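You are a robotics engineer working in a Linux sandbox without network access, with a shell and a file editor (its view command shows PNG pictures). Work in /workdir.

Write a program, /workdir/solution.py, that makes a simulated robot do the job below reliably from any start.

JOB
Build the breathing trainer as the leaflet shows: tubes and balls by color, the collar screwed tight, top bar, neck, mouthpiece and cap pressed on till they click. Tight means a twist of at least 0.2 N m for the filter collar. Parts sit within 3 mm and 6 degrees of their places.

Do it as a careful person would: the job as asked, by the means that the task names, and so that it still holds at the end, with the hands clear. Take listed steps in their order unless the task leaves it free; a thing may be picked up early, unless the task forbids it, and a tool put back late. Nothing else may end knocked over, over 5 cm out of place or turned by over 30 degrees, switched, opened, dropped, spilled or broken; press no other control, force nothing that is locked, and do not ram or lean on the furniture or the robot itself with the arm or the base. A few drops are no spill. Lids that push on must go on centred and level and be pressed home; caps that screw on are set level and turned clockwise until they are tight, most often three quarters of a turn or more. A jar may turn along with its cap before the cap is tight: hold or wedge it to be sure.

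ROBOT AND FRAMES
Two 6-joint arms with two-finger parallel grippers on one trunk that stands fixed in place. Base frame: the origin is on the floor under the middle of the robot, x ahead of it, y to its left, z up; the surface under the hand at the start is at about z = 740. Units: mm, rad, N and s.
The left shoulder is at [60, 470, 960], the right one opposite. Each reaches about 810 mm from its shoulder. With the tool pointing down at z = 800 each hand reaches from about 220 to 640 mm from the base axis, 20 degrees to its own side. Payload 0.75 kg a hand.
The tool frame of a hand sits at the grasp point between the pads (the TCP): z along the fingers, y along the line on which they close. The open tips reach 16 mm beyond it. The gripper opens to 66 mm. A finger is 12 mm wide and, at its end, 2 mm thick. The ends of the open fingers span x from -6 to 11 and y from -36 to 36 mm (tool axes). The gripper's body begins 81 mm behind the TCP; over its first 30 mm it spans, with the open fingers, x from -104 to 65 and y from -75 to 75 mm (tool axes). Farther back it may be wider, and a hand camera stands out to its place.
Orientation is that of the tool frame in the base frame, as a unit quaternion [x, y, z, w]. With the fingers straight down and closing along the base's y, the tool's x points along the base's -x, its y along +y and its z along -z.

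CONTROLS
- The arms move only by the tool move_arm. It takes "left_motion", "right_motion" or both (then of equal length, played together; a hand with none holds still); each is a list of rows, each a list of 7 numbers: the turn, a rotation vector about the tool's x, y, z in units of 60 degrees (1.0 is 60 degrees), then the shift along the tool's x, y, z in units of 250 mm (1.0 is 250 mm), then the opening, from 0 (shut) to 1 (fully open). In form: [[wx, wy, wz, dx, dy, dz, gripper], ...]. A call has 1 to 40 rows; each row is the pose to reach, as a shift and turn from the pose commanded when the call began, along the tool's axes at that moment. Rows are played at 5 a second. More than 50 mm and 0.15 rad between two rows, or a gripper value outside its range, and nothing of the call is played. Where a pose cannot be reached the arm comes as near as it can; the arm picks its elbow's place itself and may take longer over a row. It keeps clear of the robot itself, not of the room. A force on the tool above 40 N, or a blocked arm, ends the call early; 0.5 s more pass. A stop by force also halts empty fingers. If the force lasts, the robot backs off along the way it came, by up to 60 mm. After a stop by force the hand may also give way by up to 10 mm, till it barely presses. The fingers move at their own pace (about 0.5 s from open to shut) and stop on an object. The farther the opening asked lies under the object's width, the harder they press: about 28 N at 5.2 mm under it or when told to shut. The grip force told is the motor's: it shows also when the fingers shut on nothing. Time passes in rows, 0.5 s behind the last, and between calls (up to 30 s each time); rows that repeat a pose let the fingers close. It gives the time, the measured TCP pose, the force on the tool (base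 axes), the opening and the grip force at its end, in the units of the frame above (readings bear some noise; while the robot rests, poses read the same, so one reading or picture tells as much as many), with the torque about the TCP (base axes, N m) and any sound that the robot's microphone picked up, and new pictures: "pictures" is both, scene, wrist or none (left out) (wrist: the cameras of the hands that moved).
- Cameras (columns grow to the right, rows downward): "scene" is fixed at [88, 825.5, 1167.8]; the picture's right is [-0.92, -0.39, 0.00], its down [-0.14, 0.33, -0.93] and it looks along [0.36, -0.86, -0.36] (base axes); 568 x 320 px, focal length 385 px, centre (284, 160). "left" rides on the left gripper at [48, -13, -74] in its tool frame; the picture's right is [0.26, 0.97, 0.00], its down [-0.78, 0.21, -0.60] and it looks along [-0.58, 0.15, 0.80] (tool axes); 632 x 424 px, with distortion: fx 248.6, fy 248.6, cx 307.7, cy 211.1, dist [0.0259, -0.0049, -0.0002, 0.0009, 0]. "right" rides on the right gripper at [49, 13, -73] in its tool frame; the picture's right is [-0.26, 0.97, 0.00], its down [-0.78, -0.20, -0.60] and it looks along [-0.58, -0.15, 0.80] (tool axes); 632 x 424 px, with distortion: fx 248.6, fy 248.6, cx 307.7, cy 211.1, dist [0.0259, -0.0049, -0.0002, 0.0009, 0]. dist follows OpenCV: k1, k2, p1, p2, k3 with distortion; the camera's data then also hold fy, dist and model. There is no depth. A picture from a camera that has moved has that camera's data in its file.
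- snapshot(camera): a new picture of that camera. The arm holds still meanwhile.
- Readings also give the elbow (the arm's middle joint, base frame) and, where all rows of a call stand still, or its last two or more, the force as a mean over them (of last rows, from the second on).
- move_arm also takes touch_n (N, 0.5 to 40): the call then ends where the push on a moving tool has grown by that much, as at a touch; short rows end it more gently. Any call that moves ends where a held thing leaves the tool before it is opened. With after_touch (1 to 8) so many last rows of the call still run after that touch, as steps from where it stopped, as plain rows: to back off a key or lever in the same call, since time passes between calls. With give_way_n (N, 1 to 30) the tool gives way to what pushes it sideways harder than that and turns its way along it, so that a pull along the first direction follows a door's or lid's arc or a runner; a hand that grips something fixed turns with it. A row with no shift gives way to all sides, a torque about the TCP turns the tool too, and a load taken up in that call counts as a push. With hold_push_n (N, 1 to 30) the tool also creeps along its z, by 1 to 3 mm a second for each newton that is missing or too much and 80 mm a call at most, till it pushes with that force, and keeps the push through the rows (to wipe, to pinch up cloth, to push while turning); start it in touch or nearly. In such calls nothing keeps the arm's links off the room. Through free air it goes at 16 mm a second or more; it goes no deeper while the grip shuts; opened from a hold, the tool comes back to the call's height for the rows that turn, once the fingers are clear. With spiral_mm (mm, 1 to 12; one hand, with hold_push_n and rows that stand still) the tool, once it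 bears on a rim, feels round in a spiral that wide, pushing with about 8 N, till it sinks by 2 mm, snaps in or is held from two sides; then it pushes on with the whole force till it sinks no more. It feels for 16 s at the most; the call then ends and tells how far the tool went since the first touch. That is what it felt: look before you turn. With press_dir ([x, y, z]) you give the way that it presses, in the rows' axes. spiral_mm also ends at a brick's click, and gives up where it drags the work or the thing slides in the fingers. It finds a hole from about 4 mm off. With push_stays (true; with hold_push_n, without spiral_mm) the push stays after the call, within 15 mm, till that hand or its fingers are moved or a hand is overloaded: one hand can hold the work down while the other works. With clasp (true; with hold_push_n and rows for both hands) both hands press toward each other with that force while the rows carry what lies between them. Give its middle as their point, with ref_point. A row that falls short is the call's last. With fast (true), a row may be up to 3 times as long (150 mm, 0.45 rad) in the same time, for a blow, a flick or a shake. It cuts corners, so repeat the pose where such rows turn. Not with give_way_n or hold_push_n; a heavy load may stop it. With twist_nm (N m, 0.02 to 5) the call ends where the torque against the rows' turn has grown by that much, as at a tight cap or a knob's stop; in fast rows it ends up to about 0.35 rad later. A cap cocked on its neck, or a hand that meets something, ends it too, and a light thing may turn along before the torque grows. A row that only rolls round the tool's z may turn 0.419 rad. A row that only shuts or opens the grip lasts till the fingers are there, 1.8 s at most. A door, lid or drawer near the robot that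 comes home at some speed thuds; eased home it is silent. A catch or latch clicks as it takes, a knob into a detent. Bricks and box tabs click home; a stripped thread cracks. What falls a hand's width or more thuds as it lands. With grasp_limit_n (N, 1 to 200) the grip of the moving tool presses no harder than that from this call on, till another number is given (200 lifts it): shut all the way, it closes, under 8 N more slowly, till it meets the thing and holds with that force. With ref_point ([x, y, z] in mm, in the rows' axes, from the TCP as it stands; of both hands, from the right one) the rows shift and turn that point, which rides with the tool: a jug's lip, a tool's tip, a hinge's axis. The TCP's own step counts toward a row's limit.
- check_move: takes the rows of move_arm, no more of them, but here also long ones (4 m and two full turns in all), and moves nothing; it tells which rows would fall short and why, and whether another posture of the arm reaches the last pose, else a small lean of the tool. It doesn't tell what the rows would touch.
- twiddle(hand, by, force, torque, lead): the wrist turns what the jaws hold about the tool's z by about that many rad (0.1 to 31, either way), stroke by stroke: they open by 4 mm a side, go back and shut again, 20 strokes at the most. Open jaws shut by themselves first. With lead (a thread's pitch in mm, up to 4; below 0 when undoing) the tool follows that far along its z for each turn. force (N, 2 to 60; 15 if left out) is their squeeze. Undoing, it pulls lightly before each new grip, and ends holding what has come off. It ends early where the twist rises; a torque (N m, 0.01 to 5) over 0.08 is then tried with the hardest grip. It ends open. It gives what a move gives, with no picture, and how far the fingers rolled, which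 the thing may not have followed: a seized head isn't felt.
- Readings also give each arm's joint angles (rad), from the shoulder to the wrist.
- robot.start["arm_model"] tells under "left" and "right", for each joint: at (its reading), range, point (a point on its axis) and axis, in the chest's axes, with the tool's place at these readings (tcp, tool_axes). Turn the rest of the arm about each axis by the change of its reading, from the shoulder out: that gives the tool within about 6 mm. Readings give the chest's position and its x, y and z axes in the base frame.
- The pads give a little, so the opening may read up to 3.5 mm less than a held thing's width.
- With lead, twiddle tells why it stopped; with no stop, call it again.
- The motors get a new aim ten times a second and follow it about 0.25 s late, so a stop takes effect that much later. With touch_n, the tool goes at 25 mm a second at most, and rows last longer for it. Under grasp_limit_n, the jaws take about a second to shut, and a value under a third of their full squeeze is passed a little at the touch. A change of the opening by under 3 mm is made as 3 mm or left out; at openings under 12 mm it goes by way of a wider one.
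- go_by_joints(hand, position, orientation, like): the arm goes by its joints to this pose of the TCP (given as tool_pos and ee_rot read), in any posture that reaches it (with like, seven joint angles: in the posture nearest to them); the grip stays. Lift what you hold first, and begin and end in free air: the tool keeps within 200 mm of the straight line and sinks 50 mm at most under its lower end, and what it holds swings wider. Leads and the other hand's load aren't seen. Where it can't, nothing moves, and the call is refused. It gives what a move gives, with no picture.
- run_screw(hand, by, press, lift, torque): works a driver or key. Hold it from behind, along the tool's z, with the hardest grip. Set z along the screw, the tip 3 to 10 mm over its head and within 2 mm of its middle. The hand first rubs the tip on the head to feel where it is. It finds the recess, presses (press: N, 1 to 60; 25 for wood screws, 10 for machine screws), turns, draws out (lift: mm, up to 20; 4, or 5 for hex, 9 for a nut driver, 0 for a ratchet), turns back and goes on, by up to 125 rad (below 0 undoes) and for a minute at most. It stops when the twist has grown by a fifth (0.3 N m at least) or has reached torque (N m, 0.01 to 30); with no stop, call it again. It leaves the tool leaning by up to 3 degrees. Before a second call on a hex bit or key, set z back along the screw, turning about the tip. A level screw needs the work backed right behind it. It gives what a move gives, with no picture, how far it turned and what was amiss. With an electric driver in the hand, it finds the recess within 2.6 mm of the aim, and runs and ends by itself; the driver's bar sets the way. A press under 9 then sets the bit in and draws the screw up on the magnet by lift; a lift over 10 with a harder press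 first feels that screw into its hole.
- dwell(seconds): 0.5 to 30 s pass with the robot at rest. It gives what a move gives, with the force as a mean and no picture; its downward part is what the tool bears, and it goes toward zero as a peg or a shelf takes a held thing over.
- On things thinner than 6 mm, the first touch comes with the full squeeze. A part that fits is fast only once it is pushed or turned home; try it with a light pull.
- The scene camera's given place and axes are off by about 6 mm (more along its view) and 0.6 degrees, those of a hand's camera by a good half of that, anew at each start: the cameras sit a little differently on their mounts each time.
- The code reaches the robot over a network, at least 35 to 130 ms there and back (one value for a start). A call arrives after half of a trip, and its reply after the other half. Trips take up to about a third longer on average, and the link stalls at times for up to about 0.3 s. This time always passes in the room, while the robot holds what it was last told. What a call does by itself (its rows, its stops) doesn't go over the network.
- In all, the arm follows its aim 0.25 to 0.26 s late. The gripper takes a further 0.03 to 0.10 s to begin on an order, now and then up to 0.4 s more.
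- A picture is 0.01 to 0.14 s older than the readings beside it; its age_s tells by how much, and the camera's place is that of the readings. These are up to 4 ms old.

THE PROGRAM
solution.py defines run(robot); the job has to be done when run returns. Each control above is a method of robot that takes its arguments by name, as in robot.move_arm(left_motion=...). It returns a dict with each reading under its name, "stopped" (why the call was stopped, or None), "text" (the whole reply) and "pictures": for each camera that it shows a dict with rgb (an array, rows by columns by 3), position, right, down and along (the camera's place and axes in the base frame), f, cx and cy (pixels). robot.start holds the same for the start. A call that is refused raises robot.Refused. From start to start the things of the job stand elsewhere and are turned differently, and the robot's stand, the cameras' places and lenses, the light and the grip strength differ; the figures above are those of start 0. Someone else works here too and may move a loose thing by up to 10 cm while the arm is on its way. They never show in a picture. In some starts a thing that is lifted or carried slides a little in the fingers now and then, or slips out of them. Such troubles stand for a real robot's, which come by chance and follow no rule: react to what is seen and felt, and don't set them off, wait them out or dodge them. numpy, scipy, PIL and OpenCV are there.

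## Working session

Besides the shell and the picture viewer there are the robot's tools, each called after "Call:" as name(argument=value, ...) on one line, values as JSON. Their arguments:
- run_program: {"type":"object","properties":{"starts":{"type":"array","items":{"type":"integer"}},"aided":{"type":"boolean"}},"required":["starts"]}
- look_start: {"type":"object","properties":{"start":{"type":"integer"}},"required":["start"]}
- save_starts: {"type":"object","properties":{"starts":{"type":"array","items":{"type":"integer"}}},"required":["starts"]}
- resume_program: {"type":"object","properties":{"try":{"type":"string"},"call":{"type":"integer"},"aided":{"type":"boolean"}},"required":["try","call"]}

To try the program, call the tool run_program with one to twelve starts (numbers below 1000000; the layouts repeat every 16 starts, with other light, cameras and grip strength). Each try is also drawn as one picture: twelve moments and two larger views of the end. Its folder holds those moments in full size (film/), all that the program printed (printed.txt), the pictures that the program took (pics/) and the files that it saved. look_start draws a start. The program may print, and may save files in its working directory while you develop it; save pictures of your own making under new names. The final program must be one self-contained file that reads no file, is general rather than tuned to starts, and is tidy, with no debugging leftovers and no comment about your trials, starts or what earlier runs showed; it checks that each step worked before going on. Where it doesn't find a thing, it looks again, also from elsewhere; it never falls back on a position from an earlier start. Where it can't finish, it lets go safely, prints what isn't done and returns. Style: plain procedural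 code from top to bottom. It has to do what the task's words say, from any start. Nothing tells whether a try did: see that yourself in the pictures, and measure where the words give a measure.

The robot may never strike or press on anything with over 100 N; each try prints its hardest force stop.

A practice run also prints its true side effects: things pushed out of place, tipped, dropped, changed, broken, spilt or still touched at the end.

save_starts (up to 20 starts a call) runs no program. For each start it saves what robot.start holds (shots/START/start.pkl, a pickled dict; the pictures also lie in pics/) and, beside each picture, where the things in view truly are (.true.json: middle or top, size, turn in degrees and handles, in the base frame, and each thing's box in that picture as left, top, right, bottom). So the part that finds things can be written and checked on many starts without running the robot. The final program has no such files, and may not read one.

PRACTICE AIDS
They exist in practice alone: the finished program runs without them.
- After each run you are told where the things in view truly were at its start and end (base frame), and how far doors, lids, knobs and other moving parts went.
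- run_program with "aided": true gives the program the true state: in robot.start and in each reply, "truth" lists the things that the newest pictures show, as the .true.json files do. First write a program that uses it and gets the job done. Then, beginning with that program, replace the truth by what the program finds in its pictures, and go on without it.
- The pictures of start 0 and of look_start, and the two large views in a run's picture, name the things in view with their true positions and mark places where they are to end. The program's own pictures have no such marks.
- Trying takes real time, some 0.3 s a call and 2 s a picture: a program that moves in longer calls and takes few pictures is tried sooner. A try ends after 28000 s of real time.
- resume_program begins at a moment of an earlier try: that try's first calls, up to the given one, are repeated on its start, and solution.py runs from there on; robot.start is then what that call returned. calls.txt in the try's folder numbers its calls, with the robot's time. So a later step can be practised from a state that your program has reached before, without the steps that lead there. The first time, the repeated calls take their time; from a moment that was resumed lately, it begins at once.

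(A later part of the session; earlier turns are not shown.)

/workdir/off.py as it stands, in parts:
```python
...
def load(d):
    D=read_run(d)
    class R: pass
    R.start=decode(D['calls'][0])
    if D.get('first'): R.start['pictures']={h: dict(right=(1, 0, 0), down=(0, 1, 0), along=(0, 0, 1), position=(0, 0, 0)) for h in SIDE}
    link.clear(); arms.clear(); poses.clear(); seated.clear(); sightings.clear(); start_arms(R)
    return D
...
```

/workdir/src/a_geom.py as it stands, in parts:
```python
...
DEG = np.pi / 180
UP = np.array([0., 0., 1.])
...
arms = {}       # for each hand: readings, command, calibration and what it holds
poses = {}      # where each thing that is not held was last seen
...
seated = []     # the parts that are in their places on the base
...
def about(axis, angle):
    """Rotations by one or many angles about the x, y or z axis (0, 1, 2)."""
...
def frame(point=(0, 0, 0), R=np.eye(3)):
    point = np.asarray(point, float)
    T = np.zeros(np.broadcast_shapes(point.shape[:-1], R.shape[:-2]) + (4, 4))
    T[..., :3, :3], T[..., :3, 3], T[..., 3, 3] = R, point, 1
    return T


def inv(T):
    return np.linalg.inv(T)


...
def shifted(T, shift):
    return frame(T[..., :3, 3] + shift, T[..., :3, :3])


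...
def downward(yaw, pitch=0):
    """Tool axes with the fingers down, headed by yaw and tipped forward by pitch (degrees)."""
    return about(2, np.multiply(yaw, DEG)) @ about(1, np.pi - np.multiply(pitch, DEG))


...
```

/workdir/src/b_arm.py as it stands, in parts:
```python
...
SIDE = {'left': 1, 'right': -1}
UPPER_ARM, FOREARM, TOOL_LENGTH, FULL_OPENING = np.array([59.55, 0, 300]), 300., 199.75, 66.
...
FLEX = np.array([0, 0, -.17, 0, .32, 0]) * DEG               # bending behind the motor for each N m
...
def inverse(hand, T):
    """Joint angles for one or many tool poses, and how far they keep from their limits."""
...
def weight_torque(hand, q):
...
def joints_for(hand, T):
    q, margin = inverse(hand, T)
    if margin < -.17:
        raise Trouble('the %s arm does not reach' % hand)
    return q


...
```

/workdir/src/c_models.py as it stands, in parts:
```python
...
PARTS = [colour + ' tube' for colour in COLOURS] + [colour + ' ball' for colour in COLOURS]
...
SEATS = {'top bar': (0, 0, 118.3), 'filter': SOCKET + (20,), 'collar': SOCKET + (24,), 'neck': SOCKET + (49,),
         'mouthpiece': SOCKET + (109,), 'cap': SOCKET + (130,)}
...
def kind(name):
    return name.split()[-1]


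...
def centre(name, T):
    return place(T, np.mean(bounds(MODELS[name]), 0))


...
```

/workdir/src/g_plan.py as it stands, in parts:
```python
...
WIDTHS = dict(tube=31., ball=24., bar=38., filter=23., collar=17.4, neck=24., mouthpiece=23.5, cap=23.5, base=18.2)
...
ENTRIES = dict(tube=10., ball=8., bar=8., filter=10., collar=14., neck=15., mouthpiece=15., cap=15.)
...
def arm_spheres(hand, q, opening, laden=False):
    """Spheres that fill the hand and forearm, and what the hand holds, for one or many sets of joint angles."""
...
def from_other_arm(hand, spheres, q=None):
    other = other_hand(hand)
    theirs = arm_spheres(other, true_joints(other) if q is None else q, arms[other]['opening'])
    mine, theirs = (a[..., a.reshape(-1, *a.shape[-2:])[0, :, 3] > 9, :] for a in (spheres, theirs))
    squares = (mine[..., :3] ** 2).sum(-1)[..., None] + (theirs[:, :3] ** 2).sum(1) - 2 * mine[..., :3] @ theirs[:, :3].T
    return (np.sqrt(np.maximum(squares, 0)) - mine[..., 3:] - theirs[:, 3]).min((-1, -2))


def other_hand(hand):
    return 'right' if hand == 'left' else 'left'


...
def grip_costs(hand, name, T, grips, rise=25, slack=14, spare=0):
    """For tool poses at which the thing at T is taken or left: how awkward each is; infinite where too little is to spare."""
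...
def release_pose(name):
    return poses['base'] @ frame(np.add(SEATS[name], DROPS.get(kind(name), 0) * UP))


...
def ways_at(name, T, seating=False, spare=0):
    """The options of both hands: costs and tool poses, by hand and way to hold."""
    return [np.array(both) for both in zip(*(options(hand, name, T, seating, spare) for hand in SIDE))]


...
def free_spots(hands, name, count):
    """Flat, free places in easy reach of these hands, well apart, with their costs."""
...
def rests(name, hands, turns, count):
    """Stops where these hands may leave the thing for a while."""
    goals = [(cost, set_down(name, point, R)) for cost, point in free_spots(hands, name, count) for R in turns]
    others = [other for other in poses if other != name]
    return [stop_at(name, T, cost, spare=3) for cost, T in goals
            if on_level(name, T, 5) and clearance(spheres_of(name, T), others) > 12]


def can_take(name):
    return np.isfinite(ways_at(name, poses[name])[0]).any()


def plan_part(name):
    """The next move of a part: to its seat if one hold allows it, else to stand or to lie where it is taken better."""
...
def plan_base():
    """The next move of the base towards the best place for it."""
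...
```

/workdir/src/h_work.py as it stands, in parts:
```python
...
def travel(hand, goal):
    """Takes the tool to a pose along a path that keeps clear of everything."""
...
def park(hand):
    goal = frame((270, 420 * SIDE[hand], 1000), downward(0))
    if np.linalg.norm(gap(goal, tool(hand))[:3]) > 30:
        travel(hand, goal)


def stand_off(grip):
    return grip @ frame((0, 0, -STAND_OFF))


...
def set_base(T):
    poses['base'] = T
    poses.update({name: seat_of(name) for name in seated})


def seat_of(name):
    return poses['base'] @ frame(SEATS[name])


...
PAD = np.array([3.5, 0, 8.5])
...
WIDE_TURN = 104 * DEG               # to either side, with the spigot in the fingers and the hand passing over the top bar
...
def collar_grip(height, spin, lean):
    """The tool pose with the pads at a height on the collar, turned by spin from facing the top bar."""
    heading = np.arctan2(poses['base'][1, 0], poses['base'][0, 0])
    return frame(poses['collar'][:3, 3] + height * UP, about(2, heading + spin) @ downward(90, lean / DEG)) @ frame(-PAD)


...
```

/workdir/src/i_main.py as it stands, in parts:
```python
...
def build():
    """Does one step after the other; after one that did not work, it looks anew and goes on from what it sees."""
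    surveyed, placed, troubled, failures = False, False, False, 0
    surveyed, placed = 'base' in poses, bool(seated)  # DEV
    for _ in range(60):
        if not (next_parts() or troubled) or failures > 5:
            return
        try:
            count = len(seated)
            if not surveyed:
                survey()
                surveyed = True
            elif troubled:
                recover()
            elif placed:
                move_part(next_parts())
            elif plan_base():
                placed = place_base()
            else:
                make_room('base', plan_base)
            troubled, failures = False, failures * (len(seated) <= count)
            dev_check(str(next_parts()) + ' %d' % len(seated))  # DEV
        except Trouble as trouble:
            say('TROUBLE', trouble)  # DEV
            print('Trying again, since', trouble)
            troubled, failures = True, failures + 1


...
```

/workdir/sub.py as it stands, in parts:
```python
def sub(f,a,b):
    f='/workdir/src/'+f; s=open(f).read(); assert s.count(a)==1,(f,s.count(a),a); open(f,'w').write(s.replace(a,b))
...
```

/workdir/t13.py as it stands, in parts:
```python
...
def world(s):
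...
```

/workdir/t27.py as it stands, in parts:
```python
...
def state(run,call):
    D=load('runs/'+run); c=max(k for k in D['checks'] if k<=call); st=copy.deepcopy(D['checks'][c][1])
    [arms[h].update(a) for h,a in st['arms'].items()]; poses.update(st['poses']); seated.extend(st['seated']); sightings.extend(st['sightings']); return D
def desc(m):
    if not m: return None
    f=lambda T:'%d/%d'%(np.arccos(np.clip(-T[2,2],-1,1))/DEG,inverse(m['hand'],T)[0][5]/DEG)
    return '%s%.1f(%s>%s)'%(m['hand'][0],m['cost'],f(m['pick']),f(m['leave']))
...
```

```bash
cd /workdir && cat t29.py t27.py t13.py pl.py off.py stream.py sub.py; ls runs | tail -30; ls shots; ls sruns | head -30; df -h /workdir | tail -1
```

```text
import sys; a=sys.argv[1:]; sys.argv=['x','[]']
exec(open('t13.py').read())
world(0)
for n in PARTS[:8]: poses[n]=poses['base']@frame(SEATS[n]); seated.append(n)
for n in PARTS[9:]: poses.pop(n)
for x,y,yaw in [(334,12,-11),(379,33,-50),(419,67,-70),(410,60,-60),(390,16,-21),(444,16,-90),(410,-20,-60),(320,100,-40),(320,20,-10),(330,110,-55)]:
    set_base(frame((x,y,746),about(2,yaw*DEG))); poses['collar']=seat_of('collar')
    G=np.array([collar_grip(h,s*NARROW_TURN,BODY_LEAN) for h in (BODY_HEIGHT,BODY_HEIGHT+16) for s in (1,0,-1)]); q,m=inverse('right',G)
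    sp=arm_spheres('right',q,52)
    W=np.array([collar_grip(38,s,0) for s in np.linspace(WIDE_TURN,-WIDE_TURN,5)]); qw,mw=inverse('right',W)
    print(x,y,yaw,'m',(m*100).round(),'q3',(q[:3,3]*10).round(),'q4',(q[:3,4]*10).round(),'room',clearance(sp,[n for n in poses if n not in('collar','filter')]).round(),'| wide',(mw*100).round(),(qw[:,5]*10).round())
    ways = [frame((x, 0, 15), downward(spin, lean)) @ frame(-PAD) for x in (-76, -60) for spin in (0, 180) for lean in (-35, -20, 0, 20, 35)]
    grips = poses['top bar'] @ np.array(ways); costs = grip_costs('left', 'top bar', poses['top bar'], grips)
    spheres = arm_spheres('left', inverse('left', grips)[0], FULL_OPENING); W=np.array([collar_grip(38,s,0) for s in np.linspace(WIDE_TURN,-WIDE_TURN,9)])
    apart = np.min([from_other_arm('left', spheres, q) for q in inverse('right',W)[0]], 0); ok=np.isfinite(costs)&(apart>5)
    print('     steady',np.flatnonzero(ok),costs[ok],apart[ok])
print(collar_grip(19,0,BODY_LEAN)[:3,:3]*10, poses['base'][:3,:3]*10)
exec(open('off.py').read())
def state(run,call):
    D=load('runs/'+run); c=max(k for k in D['checks'] if k<=call); st=copy.deepcopy(D['checks'][c][1])
    [arms[h].update(a) for h,a in st['arms'].items()]; poses.update(st['poses']); seated.extend(st['seated']); sightings.extend(st['sightings']); return D
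def desc(m):
    if not m: return None
    f=lambda T:'%d/%d'%(np.arccos(np.clip(-T[2,2],-1,1))/DEG,inverse(m['hand'],T)[0][5]/DEG)
    return '%s%.1f(%s>%s)'%(m['hand'][0],m['cost'],f(m['pick']),f(m['leave']))
if __name__=='__main__' and sys.argv[0]=='t27.py':
  for run,c in (('020_start49',222),('020_start53',333),('020_start39',314),('020_start44',233)):
    D=state(run,c); n='top bar'; T=poses[n]
    print(run,T[:3,3],T[:3,2]*57,on_level(n,T,1),inside_mat(footprint(n,T)),desc(plan_part(n)))
    for h in SIDE: print(h,options(h,n,T)[0],options(h,n,release_pose(n),True)[0])
    print([(k,centre(k,P).round()) for k,P in poses.items() if np.linalg.norm(centre(k,P)-T[:3,3])<200])
exec(open('off.py').read())
import json
def truth(s):
    tr={}
    for f in sorted(glob.glob(f'shots/{s}/pics/*.true.json')):
        for o in json.load(open(f))['things']: tr[o['name']]=o
    return tr
def world(s):
    tr=truth(s); poses.clear(); seated.clear(); o=tr['trainer board']; poses['mat']=frame(o['centre'][:2]+[740],about(2,(o['yaw']+90)*DEG))
    o=tr.get('trainer leaflet')
    if o: R=about(2,(o['yaw']+90)*DEG); poses['leaflet']=frame(o['centre']-R@[96.5,0,133],R@about(1,30*DEG))
    poses['base']=true_base(tr['trainer base'])
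    for n in PARTS:
        o=tr[TN[n]]; R=np.eye(3)
        if n=='top bar': R=about(2,o['yaw']*DEG)
        elif o['tilt']>45 and 'ball' not in n: R=about(2,(0 if 'tube' in n else 180+o['yaw']%50-25)*DEG)@about(1,np.pi/2)
        poses[n]=set_down(n,np.array(o['centre']),R)
def desc(m):
    f=lambda T:'%d/%d'%(np.arccos(np.clip(-T[2,2],-1,1))/DEG,inverse(m['hand'],T)[0][5]/DEG)
    return '%s%.1f(%s>%s)'%(m['hand'][0],m['cost'],f(m['pick']),f(m['leave']))
D=load('runs/009_start17')
for h in SIDE: arms[h]['reading']=joints_for(h,frame((280,400*SIDE[h],1000),downward(0,0)))
for s in eval(sys.argv[1]):
    world(s); t=time.time(); out=[]
    for k in range(3):
        m=plan_base()
        if not m: out.append('BASE FAIL'); break
        poses['base']=m['goal']; out.append(desc(m))
        if m['last']: break
    T=poses['base']; out.append('base %s %d c%.1f'%(place(inv(poses['mat']),T[:3,3])[:2].round(),np.arctan2(T[1,0],T[0,0])/DEG,base_cost(T)))
    for n in PARTS:
        o=[]
        for k in range(4):
            m=plan_part(n)
            if not m: o.append('FAIL'); break
            o.append(desc(m))
            if m['seating']: break
            poses[n]=m['goal']
        poses[n]=poses['base']@frame(SEATS[n]); seated.append(n)
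        if len(o)>1 or 'FAIL' in o or m['cost']>3: out.append(n+':'+' '.join(o))
    print(s,int(time.time()-t),' | '.join(out),flush=True)
# pl.py run : plan on found poses
exec(open('sv.py').read())
def desc(m):
    f=lambda T:'%d/%d'%(np.arccos(np.clip(-T[2,2],-1,1))/DEG,inverse(m['hand'],T)[0][5]/DEG)
    return '%s%.1f(%s>%s)'%(m['hand'][0],m['cost'],f(m['pick']),f(m['leave']))
def plan_all(s):
    for h in SIDE: arms[h]['reading']=joints_for(h,frame((280,400*SIDE[h],1000),downward(0,0)))
    t=time.time(); out=[]
    for k in range(3):
        m=plan_base()
        if not m: out.append('BASE FAIL'); break
        poses['base']=m['goal']; out.append(desc(m))
        if m['last']: break
    T=poses['base']; out.append('base %s %d c%.1f'%(place(inv(poses['mat']),T[:3,3])[:2].round(),np.arctan2(T[1,0],T[0,0])/DEG,base_cost(T)))
    for n in PARTS:
        o=[]
        for k in range(5):
            m=plan_part(n)
            if not m: o.append('FAIL'); pickle.dump((dict(poses),list(seated),n),open('/tmp/fail_%s_%s.pkl'%(s,n.replace(' ','')),'wb')); break
            o.append(desc(m))
            if m['seating']: break
            poses[n]=m['goal']
        poses[n]=poses['base']@frame(SEATS[n]); seated.append(n)
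        if len(o)>2 or 'FAIL' in o or m['cost']>3: out.append(n+':'+' '.join(o))
        elif len(o)>1: out.append(n+':2')
    print(s,int(time.time()-t),' | '.join(out),flush=True)
if __name__=='__main__':
  for run in sys.argv[1:]:
    D=load('runs/'+run); poses.update(pickle.load(open('runs/'+run+'/found.pkl','rb')))
    for n in PARTS: poses[n]=resting(n,poses[n])[0]
    plan_all(run[9:])
import glob,sys
for f in sorted(glob.glob('/workdir/src/[a-z]_*.py')): exec(compile(open(f).read(),f,'exec'))
exec(open('/workdir/src/dev.py').read())
def say(*a): print(*a)
def dev_put(*a): pass
exec(open('/workdir/stream.py').read())
def load(d):
    D=read_run(d)
    class R: pass
    R.start=decode(D['calls'][0])
    if D.get('first'): R.start['pictures']={h: dict(right=(1, 0, 0), down=(0, 1, 0), along=(0, 0, 1), position=(0, 0, 0)) for h in SIDE}
    link.clear(); arms.clear(); poses.clear(); seated.clear(); sightings.clear(); start_arms(R)
    return D
def decode(e):
    e=dict(e); e['pictures']={c:dict(p,rgb=cv2.imdecode(p['rgb'],1)) for c,p in e['pictures'].items()}; return e
def views_of(D,idx=None):
    out=[]
    for i,e in enumerate(D['calls']):
        if idx is not None and i not in idx: continue
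        for h in e['pictures']:
            if h!='scene':
                take_readings(decode(e)); out.append(dict(last_view(h),i=i))
    return out
TN={'base':'trainer base','top bar':'top bar','filter':'pleated filter','collar':'filter collar','neck':'ribbed neck','mouthpiece':'mouthpiece','cap':'dust cap','leaflet':'trainer leaflet'}
for c in COLOURS: TN[c+' tube']=c+' banded tube'; TN[c+' ball']=c+' float ball'
def true_base(o):
    R=about(2,o['yaw']*DEG); return frame(np.array(o['centre'])-R@[0,-34,62.5],R)
def draw(v,items,sc=2,others=(),flip=True):
    im=cv2.resize(v['rgb'][:,:,::-1],None,fx=sc,fy=sc,interpolation=cv2.INTER_CUBIC)
    im[cv2.resize(v['free'],None,fx=sc,fy=sc)<.5,2]=110
    for model,T in items:
        P,n,hue=contour(v,model,T,list(others))
        for p in pixels_of(v,place(T,P)): cv2.circle(im,tuple(np.round((p+.5)*sc-.5).astype(int)),1 if sc>1.5 else 0,(255,0,255),-1)
    return np.ascontiguousarray(im[::-1,::-1]) if flip else im
def sheet(ims,cols,f='v/a.png'):
    ims=list(ims)
    while len(ims)%cols: ims.append(ims[0]*0)
    cv2.imwrite('/workdir/'+f,np.vstack([np.hstack(ims[i:i+cols]) for i in range(0,len(ims),cols)]))
import pickle,os
def read_run(d):
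    if os.path.exists(d+'/dev.pkl'): return pickle.load(open(d+'/dev.pkl','rb'))
    D=dict(calls=[],fits=[],checks={},first=0); f=open(d+'/dev.stream','rb')
    while True:
        try: k,r=pickle.load(f)
        except Exception: return D
        if k=='call': D['calls'].append(r)
        elif k=='fit': D['fits'].append(r)
        elif k=='check': D['checks'][r[0]]=r[1]
        else: D.update(r)
def sub(f,a,b):
    f='/workdir/src/'+f; s=open(f).read(); assert s.count(a)==1,(f,s.count(a),a); open(f,'w').write(s.replace(a,b))
def between(f,a,b,new):
    f='/workdir/src/'+f; s=open(f).read(); i=s.index(a); j=s.index(b,i) if b else len(s); open(f,'w').write(s[:i]+new+s[j:])
014_start13
015_start13
016_start13
017_start16
017_start18
017_start19
017_start20
017_start21
017_start22
017_start23
017_start24
017_start27
017_start28
017_start30
017_start33
018_start16
018_start18
018_start20
018_start29
019_start20
020_start39
020_start40
020_start43
020_start44
020_start46
020_start47
020_start49
020_start51
020_start53
020_start54
0
1
10
11
12
13
14
15
2
3
4
5
6
7
8
9
sruns
/dev/vda        252G  5.2G   77G   7% /
```

```bash
cd /workdir && cat sv.py par.sh t28.py fv.py errs.py
```

```text
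exec(open('off.py').read())
def survey_state(run):
    D=load('runs/'+run); c=min(D['checks']); st=D['checks'][c][1]
    arms.update(copy.deepcopy(st['arms'])); poses.update(st['poses']); sightings.extend(st['sightings'])
    views=views_of(D,range(1,c+1))
    truth={}
    for e in D['calls'][:c+1]:
        for o in e.get('truth') or []: truth[o['name']]=o
    return D,views,truth
def logged_views(run,name,labels=None):
    D=load('runs/'+run); out=[]
    for f in D['fits']:
        if f['name']==name and (labels is None or f['label'] in labels):
            take_readings(decode(D['calls'][f['call']])); arms[f['hand']]['mount']=f['mount']; arms[f['hand']]['mount_error']=np.zeros(6)
            v=last_view(f['hand']); v['T']=f['camera']; out.append((v,f))
    return out
#!/bin/bash
# par.sh script args... : splits args over 2 procs
export OMP_NUM_THREADS=1 OPENBLAS_NUM_THREADS=1
s=$1; shift; printf '%s\n' "$@" | xargs -P2 -n1 python $s
exec(open("sv.py").read())
for v,f in logged_views('runs/020_start47','filter',['inspect'])[:1]:
    T=f['T']; P,n,hue=contour(v,MODELS['filter'],T,[]); px=pixels_of(v,place(T,P)); o,q=find_edges(v,px,n,hue,2.5)
    print(np.c_[P[:,2],hue.T,o,q*10][::3].T, f['count'])
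    c=pixels_of(v,centre('filter',T)).astype(int); print(v['image'][c[1],c[0]],v['maps']['orange'][c[1],c[0]-30:c[0]+30:2])
# fv.py run  call[,call..] [scale] : overlays of logged fits
exec(open('off.py').read())
D=load('runs/'+sys.argv[1]); sc=float(sys.argv[3]) if len(sys.argv)>3 else 1.2
ims=[]
for c in map(int,sys.argv[2].split(',')):
    c-=D['first']; e=decode(D['calls'][c]); take_readings(e); h=[k for k in e['pictures'] if k!='scene'][0]
    F=[f for f in D['fits'] if f['call']==c and f['label']!='sight']
    if F: arms[h]['mount']=F[0]['mount']
    v=last_view(h)
    if F: v['T']=F[0]['camera']
    im=cv2.resize(v['rgb'][:,:,::-1],None,fx=sc,fy=sc,interpolation=cv2.INTER_CUBIC)
    for f in F:
        P,n,hue=contour(v,f['model'],f['T'],[(g['model'],g['T']) for g in F if g is not f])
        for p in pixels_of(v,place(f['T'],P)): cv2.circle(im,tuple(np.round((p+.5)*sc-.5).astype(int)),1 if sc>1.9 else 0,(255,0,255) if f['name']!='base' else (0,255,255),-1)
    if len(sys.argv)>4:
        x0,y0,x1,y1=[int(int(a)*sc) for a in sys.argv[4].split(',')]; im=im[y0:y1,x0:x1]
    im=np.ascontiguousarray(im[::-1,::-1]); cv2.putText(im,str(c+D['first']),(4,18),0,.6,(255,255,255),2); ims.append(im)
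sheet(ims,max(1,min(len(ims),int(1600/ims[0].shape[1]))))
import re,sys,glob,collections,numpy as np
np.set_printoptions(precision=1,suppress=True,linewidth=200)
R=collections.defaultdict(list)
for f in sys.argv[1:]:
    seen=collections.Counter()
    for l in open(f+'/log.txt'):
        m=re.match(r'\[(\d+)\]\s+fit (inspect|at grip|held|seated|assembly|collar) (.*) score (\S+) (\d+) err \[(.*)\] tilt (\d+) (\S+)',l)
        if m:
            seen[m[2],m[3]]+=1
            if seen[m[2],m[3]]>4: continue
            R[m[2],m[3].split()[-1]].append([float(m[4])]+[float(x) for x in m[6].split()]+[int(m[7]),float(m[8]),f[-6:],m[1]])
for k,v in sorted(R.items()):
    a=np.array([x[:6] for x in v]); print(k,len(a),'score',np.percentile(a[:,0]*100,[0,10,50]),'z',np.percentile(a[:,3],[0,10,50,90,100]),'xy',np.percentile(np.hypot(a[:,1],a[:,2]),[50,90,100]), [(x[6],x[7],x[0]) for x in v if x[0]<.36][:6])
```

```bash
cd /workdir && export OMP_NUM_THREADS=1 OPENBLAS_NUM_THREADS=1 && cat > t30.py <<'EOF'
import sys; a=sys.argv[1:]; sys.argv=['x','[]']
exec(open('t13.py').read())
world(0); print(poses['mat'][:3,3])
for n in PARTS[:8]: poses[n]=poses['base']@frame(SEATS[n]); seated.append(n)
for n in PARTS[9:]: poses.pop(n)
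for y in (-40,20,100):
  for x in (320,340,360,390,430):
    o=[]
    for yaw in range(-90,1,10):
        set_base(frame((x,y,746),about(2,yaw*DEG))); poses['collar']=seat_of('collar')
        ways = [frame((x, 0, 15), downward(spin, lean)) @ frame(-PAD) for x in (-78, -62) for spin in (0, 180) for lean in (-35,-27, -20,-10, 0, 10,20,27, 35)]
        grips = poses['top bar'] @ np.array(ways); costs = grip_costs('left', 'top bar', poses['top bar'], grips)
        spheres = arm_spheres('left', inverse('left', grips)[0], FULL_OPENING); W=np.array([collar_grip(33.5,s,0) for s in np.linspace(WIDE_TURN,-WIDE_TURN,9)])
        qw,mw=inverse('right',W)
        apart = np.min([from_other_arm('left', spheres, q) for q in qw], 0); ok=np.isfinite(costs)
        o.append('%3d(%3d)'%(apart[ok].max() if ok.any() else -99, mw.min()*100))
    print(x,y,' '.join(o))
EOF
python t30.py 2>&1 | tail -20; grep -h "steady" runs/020*/log.txt | head; for i in runs/020*/log.txt; do grep -h "MOVE base" $i | tail -1; done
```

```text
[370.  30. 740.]
320 -40  44( -4)  44( 16)  44( 38)  31( 56)  37( 57)  32( 60)  19( 57)  19( 53)  19( 48)  19( 30)
340 -40  44(  0)  44( 20)  44( 42)  37( 58)  44( 59)  32( 57)  32( 53)  19( 49)  19( 45)  19( 27)
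360 -40  44(  3)  44( 24)  44( 46)  37( 58)  44( 56)  37( 53)  37( 49)  32( 45)  32( 40)  32( 24)
390 -40  44(  9)  44( 30)  44( 51)  37( 53)  44( 51)  44( 47)  44( 43)  37( 39)  37( 33)  37( 20)
430 -40  44( 15)  44( 37)  44( 47)  37( 45)  37( 42)  44( 38)  44( 34)  44( 28)  44( 22)  44( 14)
320 20  44(-10)  44( 10)  37( 31)  31( 51)  37( 49)  32( 47)  19( 43)  19( 39)  19( 34)  19( 29)
340 20  44( -7)  44( 13)  44( 35)  31( 48)  37( 46)  32( 43)  32( 40)  19( 35)  19( 30)  19( 24)
360 20  44( -3)  44( 17)  44( 38)  31( 45)  31( 43)  37( 40)  37( 36)  32( 31)  32( 25)  32( 18)
390 20  44(  1)  44( 22)  44( 41)  31( 39)  31( 37)  44( 33)  44( 29)  37( 23)  37( 16)  37(  7)
430 20  44(  8)  44( 29)  44( 33)  44( 31)  37( 28)  44( 23)  44( 18)  44( 10)  44( -4)  43(-40)
320 100  44(-17)  44(  3)  44( 24)  31( 29)  31( 27)  32( 24)  19( 19)  19( 13)  19(  5)  19(-25)
340 100  44(-13)  44(  6)  44( 26)  37( 25)  31( 23)  32( 20)  32( 14)  19(  7)  19(-11)  17(-40)
360 100  44(-10)  44( 10)  44( 22)  37( 21)  31( 19)  37( 15)  37(  8)  32( -4)  31(-40)  24(-40)
390 100  44( -5)  44( 14)  44( 15)  37( 14)  31( 11)  37(  5)  44(-12)  36(-40)  31(-40)  24(-40)
430 100  44(  0)  44(  3)  44(  3)  44( -2)  31(-18)  31(-40)  43(-40)  40(-40)  34(-40)  22(-40)
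[320]   steady [inf inf 5.8 inf inf inf inf inf inf inf inf inf] [-26.2  -5.5  15.5  22.5  -8.7 -28.9 -32.8 -25.4  -4.5   4.  -19.  -34.9]
[312]   steady [inf inf 5.9 5.1 inf inf inf inf inf inf inf inf] [-26.4  -5.7  15.3  22.3  -8.8 -28.4 -32.6 -25.6  -4.7   3.8 -19.2 -34.6]
[377]   steady [inf inf 5.9 inf inf inf inf inf inf inf inf inf] [-26.3  -5.7  15.2  22.4  -8.7 -27.9 -32.2 -25.5  -4.7   3.8 -19.  -34.2]
[43] MOVE base left 8.42 False [408.  60. 746.]
[43] MOVE base left 8.62 False [382.   29.1 746. ]
[43] MOVE base right 6.53 False [344.  16. 746.]
[43] MOVE base left 10.76 False [406.  68. 746.]
[43] MOVE base right 25.2 False [444.  16. 746.]
[43] MOVE base right 5.72 False [338.  18. 746.]
[43] MOVE base left 14.94 False [422.  68. 746.]
[43] MOVE base left 8.81 False [410.  66. 746.]
[43] MOVE base left 14.64 False [390.  16. 746.]
```

```bash
cd /workdir && export OMP_NUM_THREADS=1 OPENBLAS_NUM_THREADS=1 && python - <<'EOF'
from sub import *
sub('h_work.py',"""for x in (-76, -60) for spin in (0, 180)
            for lean in (-35, -20, 0, 20, 35)]""","""for x in (-78, -62) for spin in (0, 180)
            for lean in range(-36, 37, 9)]""")
EOF
(time python t13.py "[0,1,2,3,4,5,6,7]" > /tmp/a.out 2>&1 &) ; time python t13.py "[8,9,10,11,12,13,14,15]" > /tmp/b.out 2>&1; sleep 20; cat /tmp/a.out /tmp/b.out | cut -c1-700
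```

```text
0 43 l3.8(14/-32>14/104) | base [-30.  12.] -29 c1.2 | red tube:l9.3(21/16>21/-139) l5.2(46/135>44/-48) l0.0(0/4>0/14) | filter:r3.3(9/-1>9/104) | neck:r6.9(0/50>0/97) r4.7(45/141>44/34) r0.0(0/3>0/-5) | mouthpiece:r5.8(45/138>44/36) r0.6(0/3>0/-5)
1 20 l14.7(44/90>44/-86) | base [-50. -12.] -70 c5.1 | yellow tube:l2.6(10/-5>10/-6) l0.0(0/-5>0/-6) | filter:r3.2(0/-2>0/49) | collar:r3.7(10/-20>10/-46) r0.4(0/-4>0/19) | neck:r5.3(45/-29>45/-140) r0.3(0/-4>0/-99)
2 27 r5.8(0/-8>0/-11) | base [-30.  36.] -10 c2.9 | red tube:l2.2(0/2>0/-36) l0.0(0/-36>0/36) | collar:r2.0(0/1>0/-2) r0.0(0/-2>0/-14) | neck:r5.7(45/-16>45/-145) r0.0(0/0>0/-14) | mouthpiece:r5.6(45/138>44/38) r0.6(0/6>0/0)
3 42 l8.8(15/40>15/91) | base [-60. -12.] -59 c4.2 | yellow tube:l18.8(33/23>29/-51) r10.4(0/-33>0/58) r7.8(45/-31>45/-101) l0.0(0/-1>0/3) | filter:r3.1(10/0>10/-7) | neck:r5.1(45/130>44/39) r0.2(0/-4>0/38) | mouthpiece:r10.8(30/-104>30/-47) r6.0(45/140>44/40) r1.1(0/-4>0/128)
4 50 l7.0(0/-49>0/-83) | base [-50.   0.] -50 c3.4 | yellow tube:l12.4(33/-141>29/-29) l6.3(46/-123>44/-45) l0.0(0/-5>0/4) | green tube:l11.4(29/-144>29/-30) l6.8(46/-123>44/-45) l0.5(10/-7>10/4) | yellow ball:l4.2(0/4>0/7) l2.1(0/7>0/4) | filter:r7.3(45/117>44/36) r2.4(0/2>0/-1) | collar:r2.9(10/2>10/-56) r0.0(0/2>0/-1) | neck:r7.0(0/-3>0/61) r4.8(45/137>44/34) r0.0(0/2>0/-1) | mouthpiece:r9.4(14/24>14/-75) r5.4(45/-143>44/36) r0.6(0/2>0/-1)
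5 34 l14.7(0/-27>0/-50) | base [-30.  36.] -20 c7.3 | red tube:l11.0(33/32>33/-139) l5.5(46/130>44/37) l0.0(0/5>0/21) | collar:r2.3(10/-1>10/53) r0.2(0/-4>0/-7) | neck:r6.9(0/23>0/-71) r4.8(45/40>45/144) r0.0(0/-4>0/-7) | mouthpiece:r5.9(45/126>44/-36) r0.7(0/-4>0/66)
6 32 r28.4(15/44>15/17) | base [-60.   0.] -59 c13.9 | red tube:FAIL | green tube:l4.9(10/-7>10/-6) r2.1(20/26>20/-85) | red ball:l3.4(0/27>14/-7) | yellow ball:l5.6(0/-6>0/3) l3.1(0/3>14/-6) | green ball:l7.5(0/4>14/77) r4.6(30/39>0/-131) | neck:r6.9(0/27>0/-88) r4.7(45/-141>44/34) r0.0(0/2>0/2) | mouthpiece:r10.2(29/36>29/-47) r5.4(45/-141>44/36) r0.6(0/2>0/2) | cap:r2.8(9/32>9/-3) r0.7(0/-4>0/2)
8 39 l8.9(0/-3>0/-84) | base [-50.   0.] -50 c4.4 | yellow tube:l2.7(10/0>10/-1) l0.1(0/0>0/33) | neck:r6.9(0/8>0/-83) r4.8(45/-140>44/36) r0.0(0/-6>0/-2) | mouthpiece:r8.5(14/37>14/-105) r5.5(45/-140>44/37) r0.6(0/-6>0/-2) | cap:r2.7(0/1>0/-6) r0.7(0/-6>0/-2)
9 39 l0.1(0/-37>0/-80) | base [-50. -12.] -50 c0.0 | red tube:l11.4(21/10>15/-118) l8.5(46/112>44/29) l0.0(0/-7>0/-7) | neck:r7.0(0/51>0/-101) r4.7(45/33>45/145) r0.0(0/-2>0/5)
10 23 r7.4(15/-145>15/9) | base [-30.  -0.] -30 c3.4 | yellow tube:l2.2(10/5>10/-9) l0.0(0/-6>0/8) | top bar:l2.6(0/-25>0/-48) l0.6(0/-48>0/23) | neck:r6.9(0/40>0/-84) r4.8(45/-140>44/36) r0.0(0/6>0/7)
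11 23 r6.1(15/-37>15/-14) | base [-30.  36.] -10 c2.9 | yellow tube:l2.5(10/-7>10/-5) l0.0(0/-4>0/18) | filter:FAIL | mouthpiece:r7.5(0/45>0/-91) r5.4(45/38>45/143) r0.6(0/0>0/0)
12 22 l10.9(29/125>29/-70) | base [-60. -24.] -59 c3.9 | filter:r4.9(0/0>0/-4) r2.9(0/-4>0/38) | collar:r3.8(19/-149>19/-3) r0.2(0/-4>0/8) | neck:r7.3(0/4>0/67) r4.9(45/-48>45/-140) r0.0(0/-4>0/8) | mouthpiece:FAIL | cap:r3.0(0/20>0/-2) r1.0(0/-2>0/-125)
13 17 l9.2(15/26>15/92) | base [-60.  24.] -59 c4.4 | top bar:l3.5(0/-84>0/8) l0.9(0/8>0/-10) | collar:r3.9(19/141>19/2) r0.1(0/3>0/8) | neck:r7.1(0/25>0/60) r4.8(45/134>44/34) r0.0(0/3>0/8)
14 38 r26.7(15/106>15/54) | base [-20.  36.] -90 c13.1 | red tube:l4.9(32/-6>32/-114) l0.5(10/5>10/-32) | yellow tube:l6.7(32/3>32/113) l1.3(20/65>20/-33) | red ball:l3.1(14/-15>14/1) | yellow ball:l3.6(14/-3>14/5) | green ball:l7.1(0/50>0/9) r4.4(30/12>14/4) | collar:r3.4(10/-2>10/-1) r0.0(0/13>0/37) | neck:r7.0(0/22>0/56) r4.9(45/-33>45/143) r0.0(0/-4>0/37) | mouthpiece:r7.5(0/24>0/91) r5.4(45/141>44/36) r0.6(0/2>0/-7)
15 49 r5.8(0/-44>0/-11) | base [-30.  36.] -10 c2.9 | yellow tube:l2.3(10/-4>10/-1) l0.0(0/0>0/18) | green tube:l11.7(21/31>21/0) r5.8(45/-143>44/-37) r0.7(10/-3>10/39) | filter:r4.6(9/0>9/-1) r2.5(0/-2>0/-29) | neck:r7.1(0/47>0/-94) r4.7(45/-141>44/-34) r0.0(0/-2>0/-14) | mouthpiece:r7.5(0/19>0/-91) r5.4(45/38>45/143) r0.6(0/0>0/0)
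real	4m14.687s
user	4m8.781s
sys	0m4.021s
```

```bash
cd /workdir && export OMP_NUM_THREADS=1 OPENBLAS_NUM_THREADS=1 && ls runs | head -50 | tr '\n' ' '; ls runs/*/found.pkl; cat > t31.py <<'EOF'
# symbolic run of the job from the first checkpoint of a run
import sys
exec(open('t27.py').read().split("if __name__")[0])
out=[]
def follow(hand,path): arms[hand]['reading']=np.array(path[-1])-arms[hand]['offsets']-FLEX*weight_torque(hand,np.array(path[-1]))
def learn_lag(*a): pass
def say(*a):
    if 'lack' in a[0]: out.append('[lack %.1f]'%a[1])
def dev_check(*a): pass
def pick(name,plan):
    move=plan(); hand=move['hand']; out.append((name+':' if name!=last[0] else '')+desc(move)); last[0]=name
    park(other_hand(hand)); arms[hand]['grip']=arms[hand]['opening']=min(WIDTHS[kind(name)]+14,66); travel(hand,stand_off(move['pick']))
    follow(hand,[joints_for(hand,shifted(move['pick'],25*UP))]); hold=inv(poses[name])@move['pick']
    arms[hand].update(held=name,in_hand=inv(hold),grip=0,opening=WIDTHS[kind(name)]); poses.pop(name)
    return dict(move,goal=move['leave']@inv(hold))
def put_down(hand,goal,rise=25):
    a=arms[hand]; travel(hand,shifted(goal,rise*UP)@inv(a['in_hand'])); poses[a['held']]=goal; a['held']=None
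    follow(hand,[joints_for(hand,stand_off(goal@inv(a['in_hand'])))])
def seat(hand,goal):
    n=arms[hand]['held']; put_down(hand,goal,ENTRIES[kind(n)]+14); poses[n]=seat_of(n)
    if n!='collar': seated.append(n)
def screw_collar(): seated.append('collar')
def review(): pass
def recover(): pass
def inspect(*a): return True
def study_base(*a): pass
def print(*a,p=print,**k):
    if a and a[0]=='Trying again, since': out.append('TROUBLE '+str(a[1]))
    else: p(*a,**k)
STOP=12
for run in sys.argv[1:]:
    run,_,c=run.partition(':'); D=load('runs/'+run); state(run,int(c) if c else min(D['checks'])); out.clear(); last=['']; t=time.time()
    for h in SIDE: arms[h]['held']=None
    if [n for n in PARTS if n not in poses]: print(run,'missing',[n for n in PARTS if n not in poses]); continue
    build(); T=poses['base']
    print(run,int(time.time()-t),'s; left',[n for n in PARTS if n not in seated],'base',T[:2,3].round(),int(np.arctan2(T[1,0],T[0,0])/DEG),'moves',sum(o[0]!='[' for o in out),'\n   ',' '.join(o if 'TROUBLE' in o else o.split('(')[0] for o in out),flush=True)
EOF
time ./par.sh t31.py 020_start51 020_start49 020_start53 020_start46 020_start39 020_start44 017_start22 017_start19 2>&1 | tail -40
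```

```text
002_start0 003_start0 004_start11 004_start2 004_start4 005_start4 006_start4 007_start2 007_start4 008_start4 009_start107 009_start125 009_start143 009_start17 009_start36 009_start55 009_start73 009_start90 010_start9 011_start9 012_start10 012_start13 013_start0 013_start10 013_start13 013_start2 014_start10 014_start13 015_start13 016_start13 017_start16 017_start18 017_start19 017_start20 017_start21 017_start22 017_start23 017_start24 017_start27 017_start28 017_start30 017_start33 018_start16 018_start18 018_start20 018_start29 019_start20 020_start39 020_start40 020_start43 runs/014_start10/found.pkl
runs/014_start13/found.pkl
runs/017_start16/found.pkl
runs/017_start18/found.pkl
runs/017_start19/found.pkl
runs/017_start20/found.pkl
runs/017_start21/found.pkl
runs/017_start23/found.pkl
runs/017_start24/found.pkl
runs/017_start27/found.pkl
runs/017_start28/found.pkl
runs/017_start30/found.pkl
runs/017_start33/found.pkl
020_start49 67 s; left [] base [422.  68.] -70 moves 17 
    base:l14.9 red tube:l1.8 yellow tube:l2.6 l0.0 [lack 3.6] green tube:l0.5 red ball:l2.1 yellow ball:l2.1 green ball:l3.0 top bar:l0.7 filter:r3.2 collar:r3.7 r0.5 neck:r7.6 r5.2 r0.3 mouthpiece:r1.2 cap:r1.3
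020_start51 121 s; left [] base [410.  66.] -59 moves 20 
    base:l8.8 red tube:l1.6 green tube:l0.5 yellow tube:l20.7 r10.3 r7.8 l0.0 [lack 0.9] red ball:l2.1 yellow ball:l2.1 green ball:l3.0 top bar:l0.6 filter:r3.1 collar:r2.2 neck:r7.4 r5.0 r0.2 mouthpiece:r9.0 r5.9 r1.0 cap:r1.3
020_start53 107 s; left [] base [390.  16.] -19 moves 20 
    base:l14.6 yellow tube:l0.5 green tube:l1.2 red tube:l11.3 l5.3 l0.0 [lack 1.4] red ball:l2.1 yellow ball:l3.0 green ball:l3.0 top bar:l1.9 filter:r4.9 r2.9 collar:r2.4 r0.2 neck:r7.0 r4.8 r0.0 mouthpiece:r5.7 r0.7 cap:r1.0
020_start46 62 s; left [] base [444.  16.] -90 moves 19 
    base:r25.2 red tube:l3.5 yellow tube:l6.4 l1.2 [lack 7.8] green tube:l1.9 [lack 9.8] red ball:l3.1 yellow ball:l3.5 green ball:l7.0 r4.3 top bar:l1.7 filter:r2.5 collar:r3.1 r0.0 neck:r4.7 r0.0 mouthpiece:r7.5 r5.4 r0.6 cap:r0.8
020_start44 55 s; left [] base [406.  68.] -59 moves 19 
    base:l10.8 red tube:l2.2 yellow tube:l0.0 green tube:l0.5 red ball:l2.1 yellow ball:l2.1 green ball:l3.0 top bar:l0.6 filter:r5.1 r3.1 collar:r3.8 r0.3 neck:r5.3 r0.1 mouthpiece:r10.8 r5.8 r1.0 cap:r3.3 r1.3
Traceback (most recent call last):
  File "/workdir/t31.py", line 32, in <module>
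    run,_,c=run.partition(':'); D=load('runs/'+run); state(run,int(c) if c else min(D['checks'])); out.clear(); last=['']; t=time.time()
                                  ~~~~^^^^^^^^^^^^^
  File "<string>", line 8, in load
  File "<string>", line 4, in read_run
FileNotFoundError: [Errno 2] No such file or directory: 'runs/017_start22/dev.stream'
017_start19 missing ['red tube', 'yellow tube', 'green tube', 'red ball', 'yellow ball', 'green ball', 'top bar', 'filter', 'collar', 'neck', 'mouthpiece', 'cap']
020_start39 70 s; left ['yellow tube', 'red ball', 'yellow ball', 'green ball', 'top bar', 'filter', 'collar', 'neck', 'mouthpiece', 'cap'] base [408.  60.] -59 moves 9 
    base:l8.4 red tube:l0.0 green tube:l0.5 TROUBLE no hand can take the yellow tube TROUBLE no hand can take the yellow tube TROUBLE no hand can take the yellow tube TROUBLE no hand can take the yellow tube TROUBLE no hand can take the yellow tube TROUBLE no hand can take the yellow tube
real	4m8.018s
user	8m6.588s
sys	0m1.771s
```

```bash
cd /workdir && export OMP_NUM_THREADS=1 OPENBLAS_NUM_THREADS=1 && grep -h "MOVE\|TROUBLE\|found" runs/020_start39/log.txt | head -30; cat > t32.py <<'EOF'
import sys; A=sys.argv[1:]; sys.argv=['x']
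exec(open('t31.py').read())
run=A[0]; D=load('runs/'+run); state(run,min(D['checks'])); last=['']
m=plan_base(); poses['base']=m['goal']
for n in PARTS: print(n,centre(n,poses[n]).round(),(poses[n][:3,2]*10).round())
n='yellow tube'
print(can_take(n),desc(plan_part(n)))
for k in ('red tube','green tube'): poses[k]=seat_of(k); seated.append(k)
print(can_take(n),desc(plan_part(n)))
print(ways_at(n,poses[n])[0]); print(ways_at(n,release_pose(n),True)[0])
EOF
python t32.py 020_start39 2>&1 | tail -40
```

```text
[43] found red tube 0.8 [-2.4  5.5 -1. ] True 0
[43] found yellow tube 0.75 [-1.6  5.8 -1.3] False 90
[43] found green tube 0.76 [-2.8  5.8 -0.9] True 0
[43] found red ball 0.74 [-1.3  5.1 -0.5] True 0
[43] found yellow ball 0.68 [-2.4  4.8 -1. ] True 0
[43] found green ball 0.76 [-1.5  5.  -0.7] True 0
[43] found top bar 0.85 [-2.4  4.6 -0.9] True 0
[43] found filter 0.75 [ 1.3  6.  -0.6] True 0
[43] found collar 0.89 [-0.2  4.8  0.2] True 0
[43] found neck 0.65 [ 0.8  5.  -0.4] False 90
[43] found mouthpiece 0.88 [-0.3  4.2 -0.1] False 90
[43] found cap 0.88 [0.6 3.9 0.3] True 0
[43] MOVE base left 8.42 False [408.  60. 746.]
[71] MOVE red tube left 0.01 True [386.9  98.2 765.4]
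[102] MOVE green tube left 0.46 True [431.2  22.4 765.4]
[127] MOVE red ball left 0.36 False [513. 359. 746.]
[142] MOVE yellow tube left 11.84 False [408.  483.  755.9]
[156] MOVE yellow tube left 6.64 False [513. 314. 746.]
[159] MOVE yellow tube left 3.93 False [453.  561.  755.9]
[162] MOVE yellow tube left 6.85 False [513. 314. 746.]
[181] MOVE yellow tube left 0.01 True [409.5  60.4 766.1]
[208] MOVE red ball left 2.07 True [387.4  97.7 866.1]
[226] MOVE yellow ball left 2.48 False [513. 359. 746.]
[239] MOVE yellow ball left 2.12 True [410.1  60.3 866.3]
[266] MOVE green ball left 2.97 True [432.8  22.2 865.5]
[296] MOVE top bar left 0.7 True [410.  60. 863.]
[299] TROUBLE no hand can take the top bar
[314] MOVE collar right 0.97 False [ 378. -196.  746.]
[329] MOVE mouthpiece right 1.08 False [ 395.2 -124.6  757.8]
[344] MOVE mouthpiece right 0.49 False [ 434.8 -153.   757.8]
red tube [554. 286. 797.] [ 0. -0. 10.]
yellow tube [661. 205. 755.] [10. -1. -0.]
green tube [542. 351. 797.] [ 0. -0. 10.]
red ball [464. 240. 759.] [-0.  0. 10.]
yellow ball [438. 390. 757.] [ 0.  0. 10.]
green ball [464. 295. 759.] [ 0.  0. 10.]
top bar [388. 290. 756.] [ 0.  0. 10.]
filter [ 631. -242.  752.] [-0.  0. 10.]
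collar [495. -77. 765.] [ 0. -0. 10.]
neck [ 449. -283.  752.] [-7.  7. -0.]
mouthpiece [ 403. -106.  758.] [-7. -7. -0.]
cap [ 304. -118.  749.] [-0. -0. 10.]
True l15.8(29/-143>29/-21)
True None
Traceback (most recent call last):
  File "/workdir/t32.py", line 10, in <module>
    print(ways_at(n,poses[n])[0]); print(ways_at(n,release_pose(n),True)[0])
    ~~~~~^^^^^^^^^^^^^^^^^^^^^^^^
  File "<string>", line 28, in print
ValueError: The truth value of an array with more than one element is ambiguous. Use a.any() or a.all()
```

```bash
cd /workdir && export OMP_NUM_THREADS=1 OPENBLAS_NUM_THREADS=1 && sed -i "s/if a and a\[0\]=='Trying/if a and str(a[0])=='Trying/" t31.py && cat >> t32.py <<'EOF'
lying = about(2, np.arange(0, 360, 30) * DEG) @ about(1, np.pi / 2)
c0=ways_at(n,poses[n])[0]; print(np.argwhere(np.isfinite(c0)))
for hands in (['left'],['right'],SIDE):
    print(hands,[(round(c,1),p[:2].round()) for c,p in free_spots(hands,n,10)])
    for s in rests(n,hands,lying,10):
        if np.isfinite(s['costs']+c0).any(): print('   ',centre(n,s['goal']).round(),(s['goal'][:2,2]*10).round(),(s['costs']+c0).min(),np.isfinite(s['costs']).sum(1))
EOF
python t32.py 020_start39 2>&1 | tail -n +13 | cut -c1-900
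```

```text
True l15.8(29/-143>29/-21)
True None
[[inf inf inf inf inf inf inf inf inf inf inf inf inf inf inf inf inf inf inf inf inf inf inf inf inf inf inf inf inf inf inf inf inf inf inf inf inf inf inf inf 3.3
  4.  inf inf inf inf inf inf inf inf inf inf inf inf inf inf inf inf inf 2.8 3.  3.4 4.1 inf inf inf inf inf inf inf inf inf inf inf inf inf inf inf inf inf 2.5 2.6
  3.9 6.9]
 [inf inf inf inf inf inf inf inf inf inf inf inf inf inf inf inf inf inf inf inf inf inf inf inf inf inf inf inf inf inf inf inf inf inf inf inf inf inf inf inf inf
  inf inf inf inf inf inf inf inf inf inf inf inf inf inf inf inf inf inf inf inf inf inf inf inf inf inf inf inf inf inf inf inf inf inf inf inf inf inf inf inf inf
  inf inf]]
[[0.  0.4 1.2 0.9 1.3 inf inf inf inf inf inf inf inf inf inf inf inf inf inf inf inf 1.8 2.2 3.2 2.7 4.2 inf inf inf inf inf inf inf inf inf inf inf inf inf inf inf
  inf 3.6 4.  6.5 7.2 inf inf inf inf inf inf inf inf inf inf inf inf inf inf inf inf inf inf inf 9.1 inf inf inf inf inf inf inf inf inf inf inf inf inf inf inf inf
  inf inf]
 [inf inf inf 3.3 3.8 inf inf inf inf inf inf inf inf inf inf inf inf inf inf inf inf inf inf inf 6.6 inf inf inf inf inf inf inf inf inf inf inf inf inf inf inf inf
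  inf inf inf inf inf inf inf inf inf inf inf inf inf inf inf inf inf inf inf inf inf inf inf inf inf inf inf inf inf inf inf inf inf inf inf inf inf inf inf inf inf
  inf inf]]
[[ 0 40]
 [ 0 41]
 [ 0 59]
 [ 0 60]
 [ 0 61]
 [ 0 62]
 [ 0 80]
 [ 0 81]
 [ 0 82]
 [ 0 83]]
['left'] [(np.float64(0.4), array([513., 359.])), (np.float64(0.4), array([438., 194.])), (np.float64(0.5), array([318., 164.])), (np.float64(0.5), array([453., 509.])), (np.float64(0.5), array([453., 434.])), (np.float64(0.6), array([513., 299.])), (np.float64(0.7), array([318., 224.])), (np.float64(0.7), array([513., 464.])), (np.float64(0.8), array([393., 419.])), (np.float64(0.8), array([393., 509.]))]
    [453. 509. 756.] [9. 5.] 4.734569852516769 [36  0]
    [453. 509. 756.] [5. 9.] 4.276534670267585 [34  0]
    [453. 509. 756.] [ 0. 10.] 4.1594236815119245 [35  0]
    [453. 509. 756.] [-5.  9.] 4.108574995520131 [35  0]
    [453. 509. 756.] [-9.  5.] 4.1040703913215895 [31  0]
    [453. 509. 756.] [-10.   0.] 4.347617618003234 [27  0]
    [453. 509. 756.] [-9. -5.] 4.999719620386767 [39  0]
    [453. 509. 756.] [ 9. -5.] 6.306076296839942 [36  0]
    [453. 434. 756.] [-9.  5.] 4.810649765558775 [43  0]
    [453. 434. 756.] [-10.   0.] 4.900931134951845 [22  0]
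    [453. 434. 756.] [ 9. -5.] 4.702906354294415 [41  0]
    [513. 299. 762.] [5. 9.] 4.85274414456717 [46  0]
    [513. 299. 762.] [ 0. 10.] 5.173675495441596 [53  0]
    [513. 299. 762.] [-5.  9.] 5.570423757138622 [45  0]
    [513. 299. 762.] [-5. -9.] 4.271712299483493 [41  0]
    [513. 299. 762.] [ -0. -10.] 4.156437918880193 [51  0]
    [513. 299. 762.] [ 5. -9.] 4.311120337900836 [43  0]
    [318. 224. 756.] [ -0. -10.] 5.02424487768376 [32  0]
    [513. 464. 756.] [9. 5.] 4.3036118093426285 [38  0]
    [513. 464. 756.] [5. 9.] 4.191340059070532 [42  0]
    [513. 464. 756.] [ 0. 10.] 4.14848555839913 [43  0]
    [513. 464. 756.] [-5.  9.] 4.266743135500771 [43  0]
    [513. 464. 756.] [-9.  5.] 5.189378237367131 [37  0]
    [513. 464. 756.] [-9. -5.] 5.445083377208031 [39  0]
    [513. 464. 756.] [-5. -9.] 4.601277219043647 [44  0]
    [513. 464. 756.] [ -0. -10.] 4.210609898658615 [45  0]
    [513. 464. 756.] [ 5. -9.] 4.222174823816728 [44  0]
    [513. 464. 756.] [ 9. -5.] 4.326382564508673 [38  0]
    [393. 509. 756.] [9. 5.] 4.918585843635027 [37  0]
    [393. 509. 756.] [5. 9.] 4.315660147498462 [37  0]
    [393. 509. 756.] [ 0. 10.] 4.1621647701387765 [33  0]
    [393. 509. 756.] [-5.  9.] 4.106804968377677 [32  0]
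    [393. 509. 756.] [-9.  5.] 4.077328049798583 [31  0]
    [393. 509. 756.] [-10.   0.] 4.064975458584289 [32  0]
    [393. 509. 756.] [-9. -5.] 5.068319090958264 [40  0]
    [393. 509. 756.] [ 9. -5.] 6.394624055712132 [38  0]
['right'] [(np.float64(0.0), array([ 378., -196.])), (np.float64(0.4), array([ 438., -196.])), (np.float64(0.5), array([ 318., -166.])), (np.float64(0.5), array([ 438., -346.])), (np.float64(0.5), array([ 378., -256.])), (np.float64(0.7), array([ 318., -226.])), (np.float64(0.7), array([ 378., -316.])), (np.float64(0.8), array([ 498., -346.])), (np.float64(0.9), array([ 438., -136.])), (np.float64(1.0), array([ 483., -256.]))]
{'left': 1, 'right': -1} [(np.float64(2.7), array([318.,  29.])), (np.float64(2.7), array([318., -31.]))]
```

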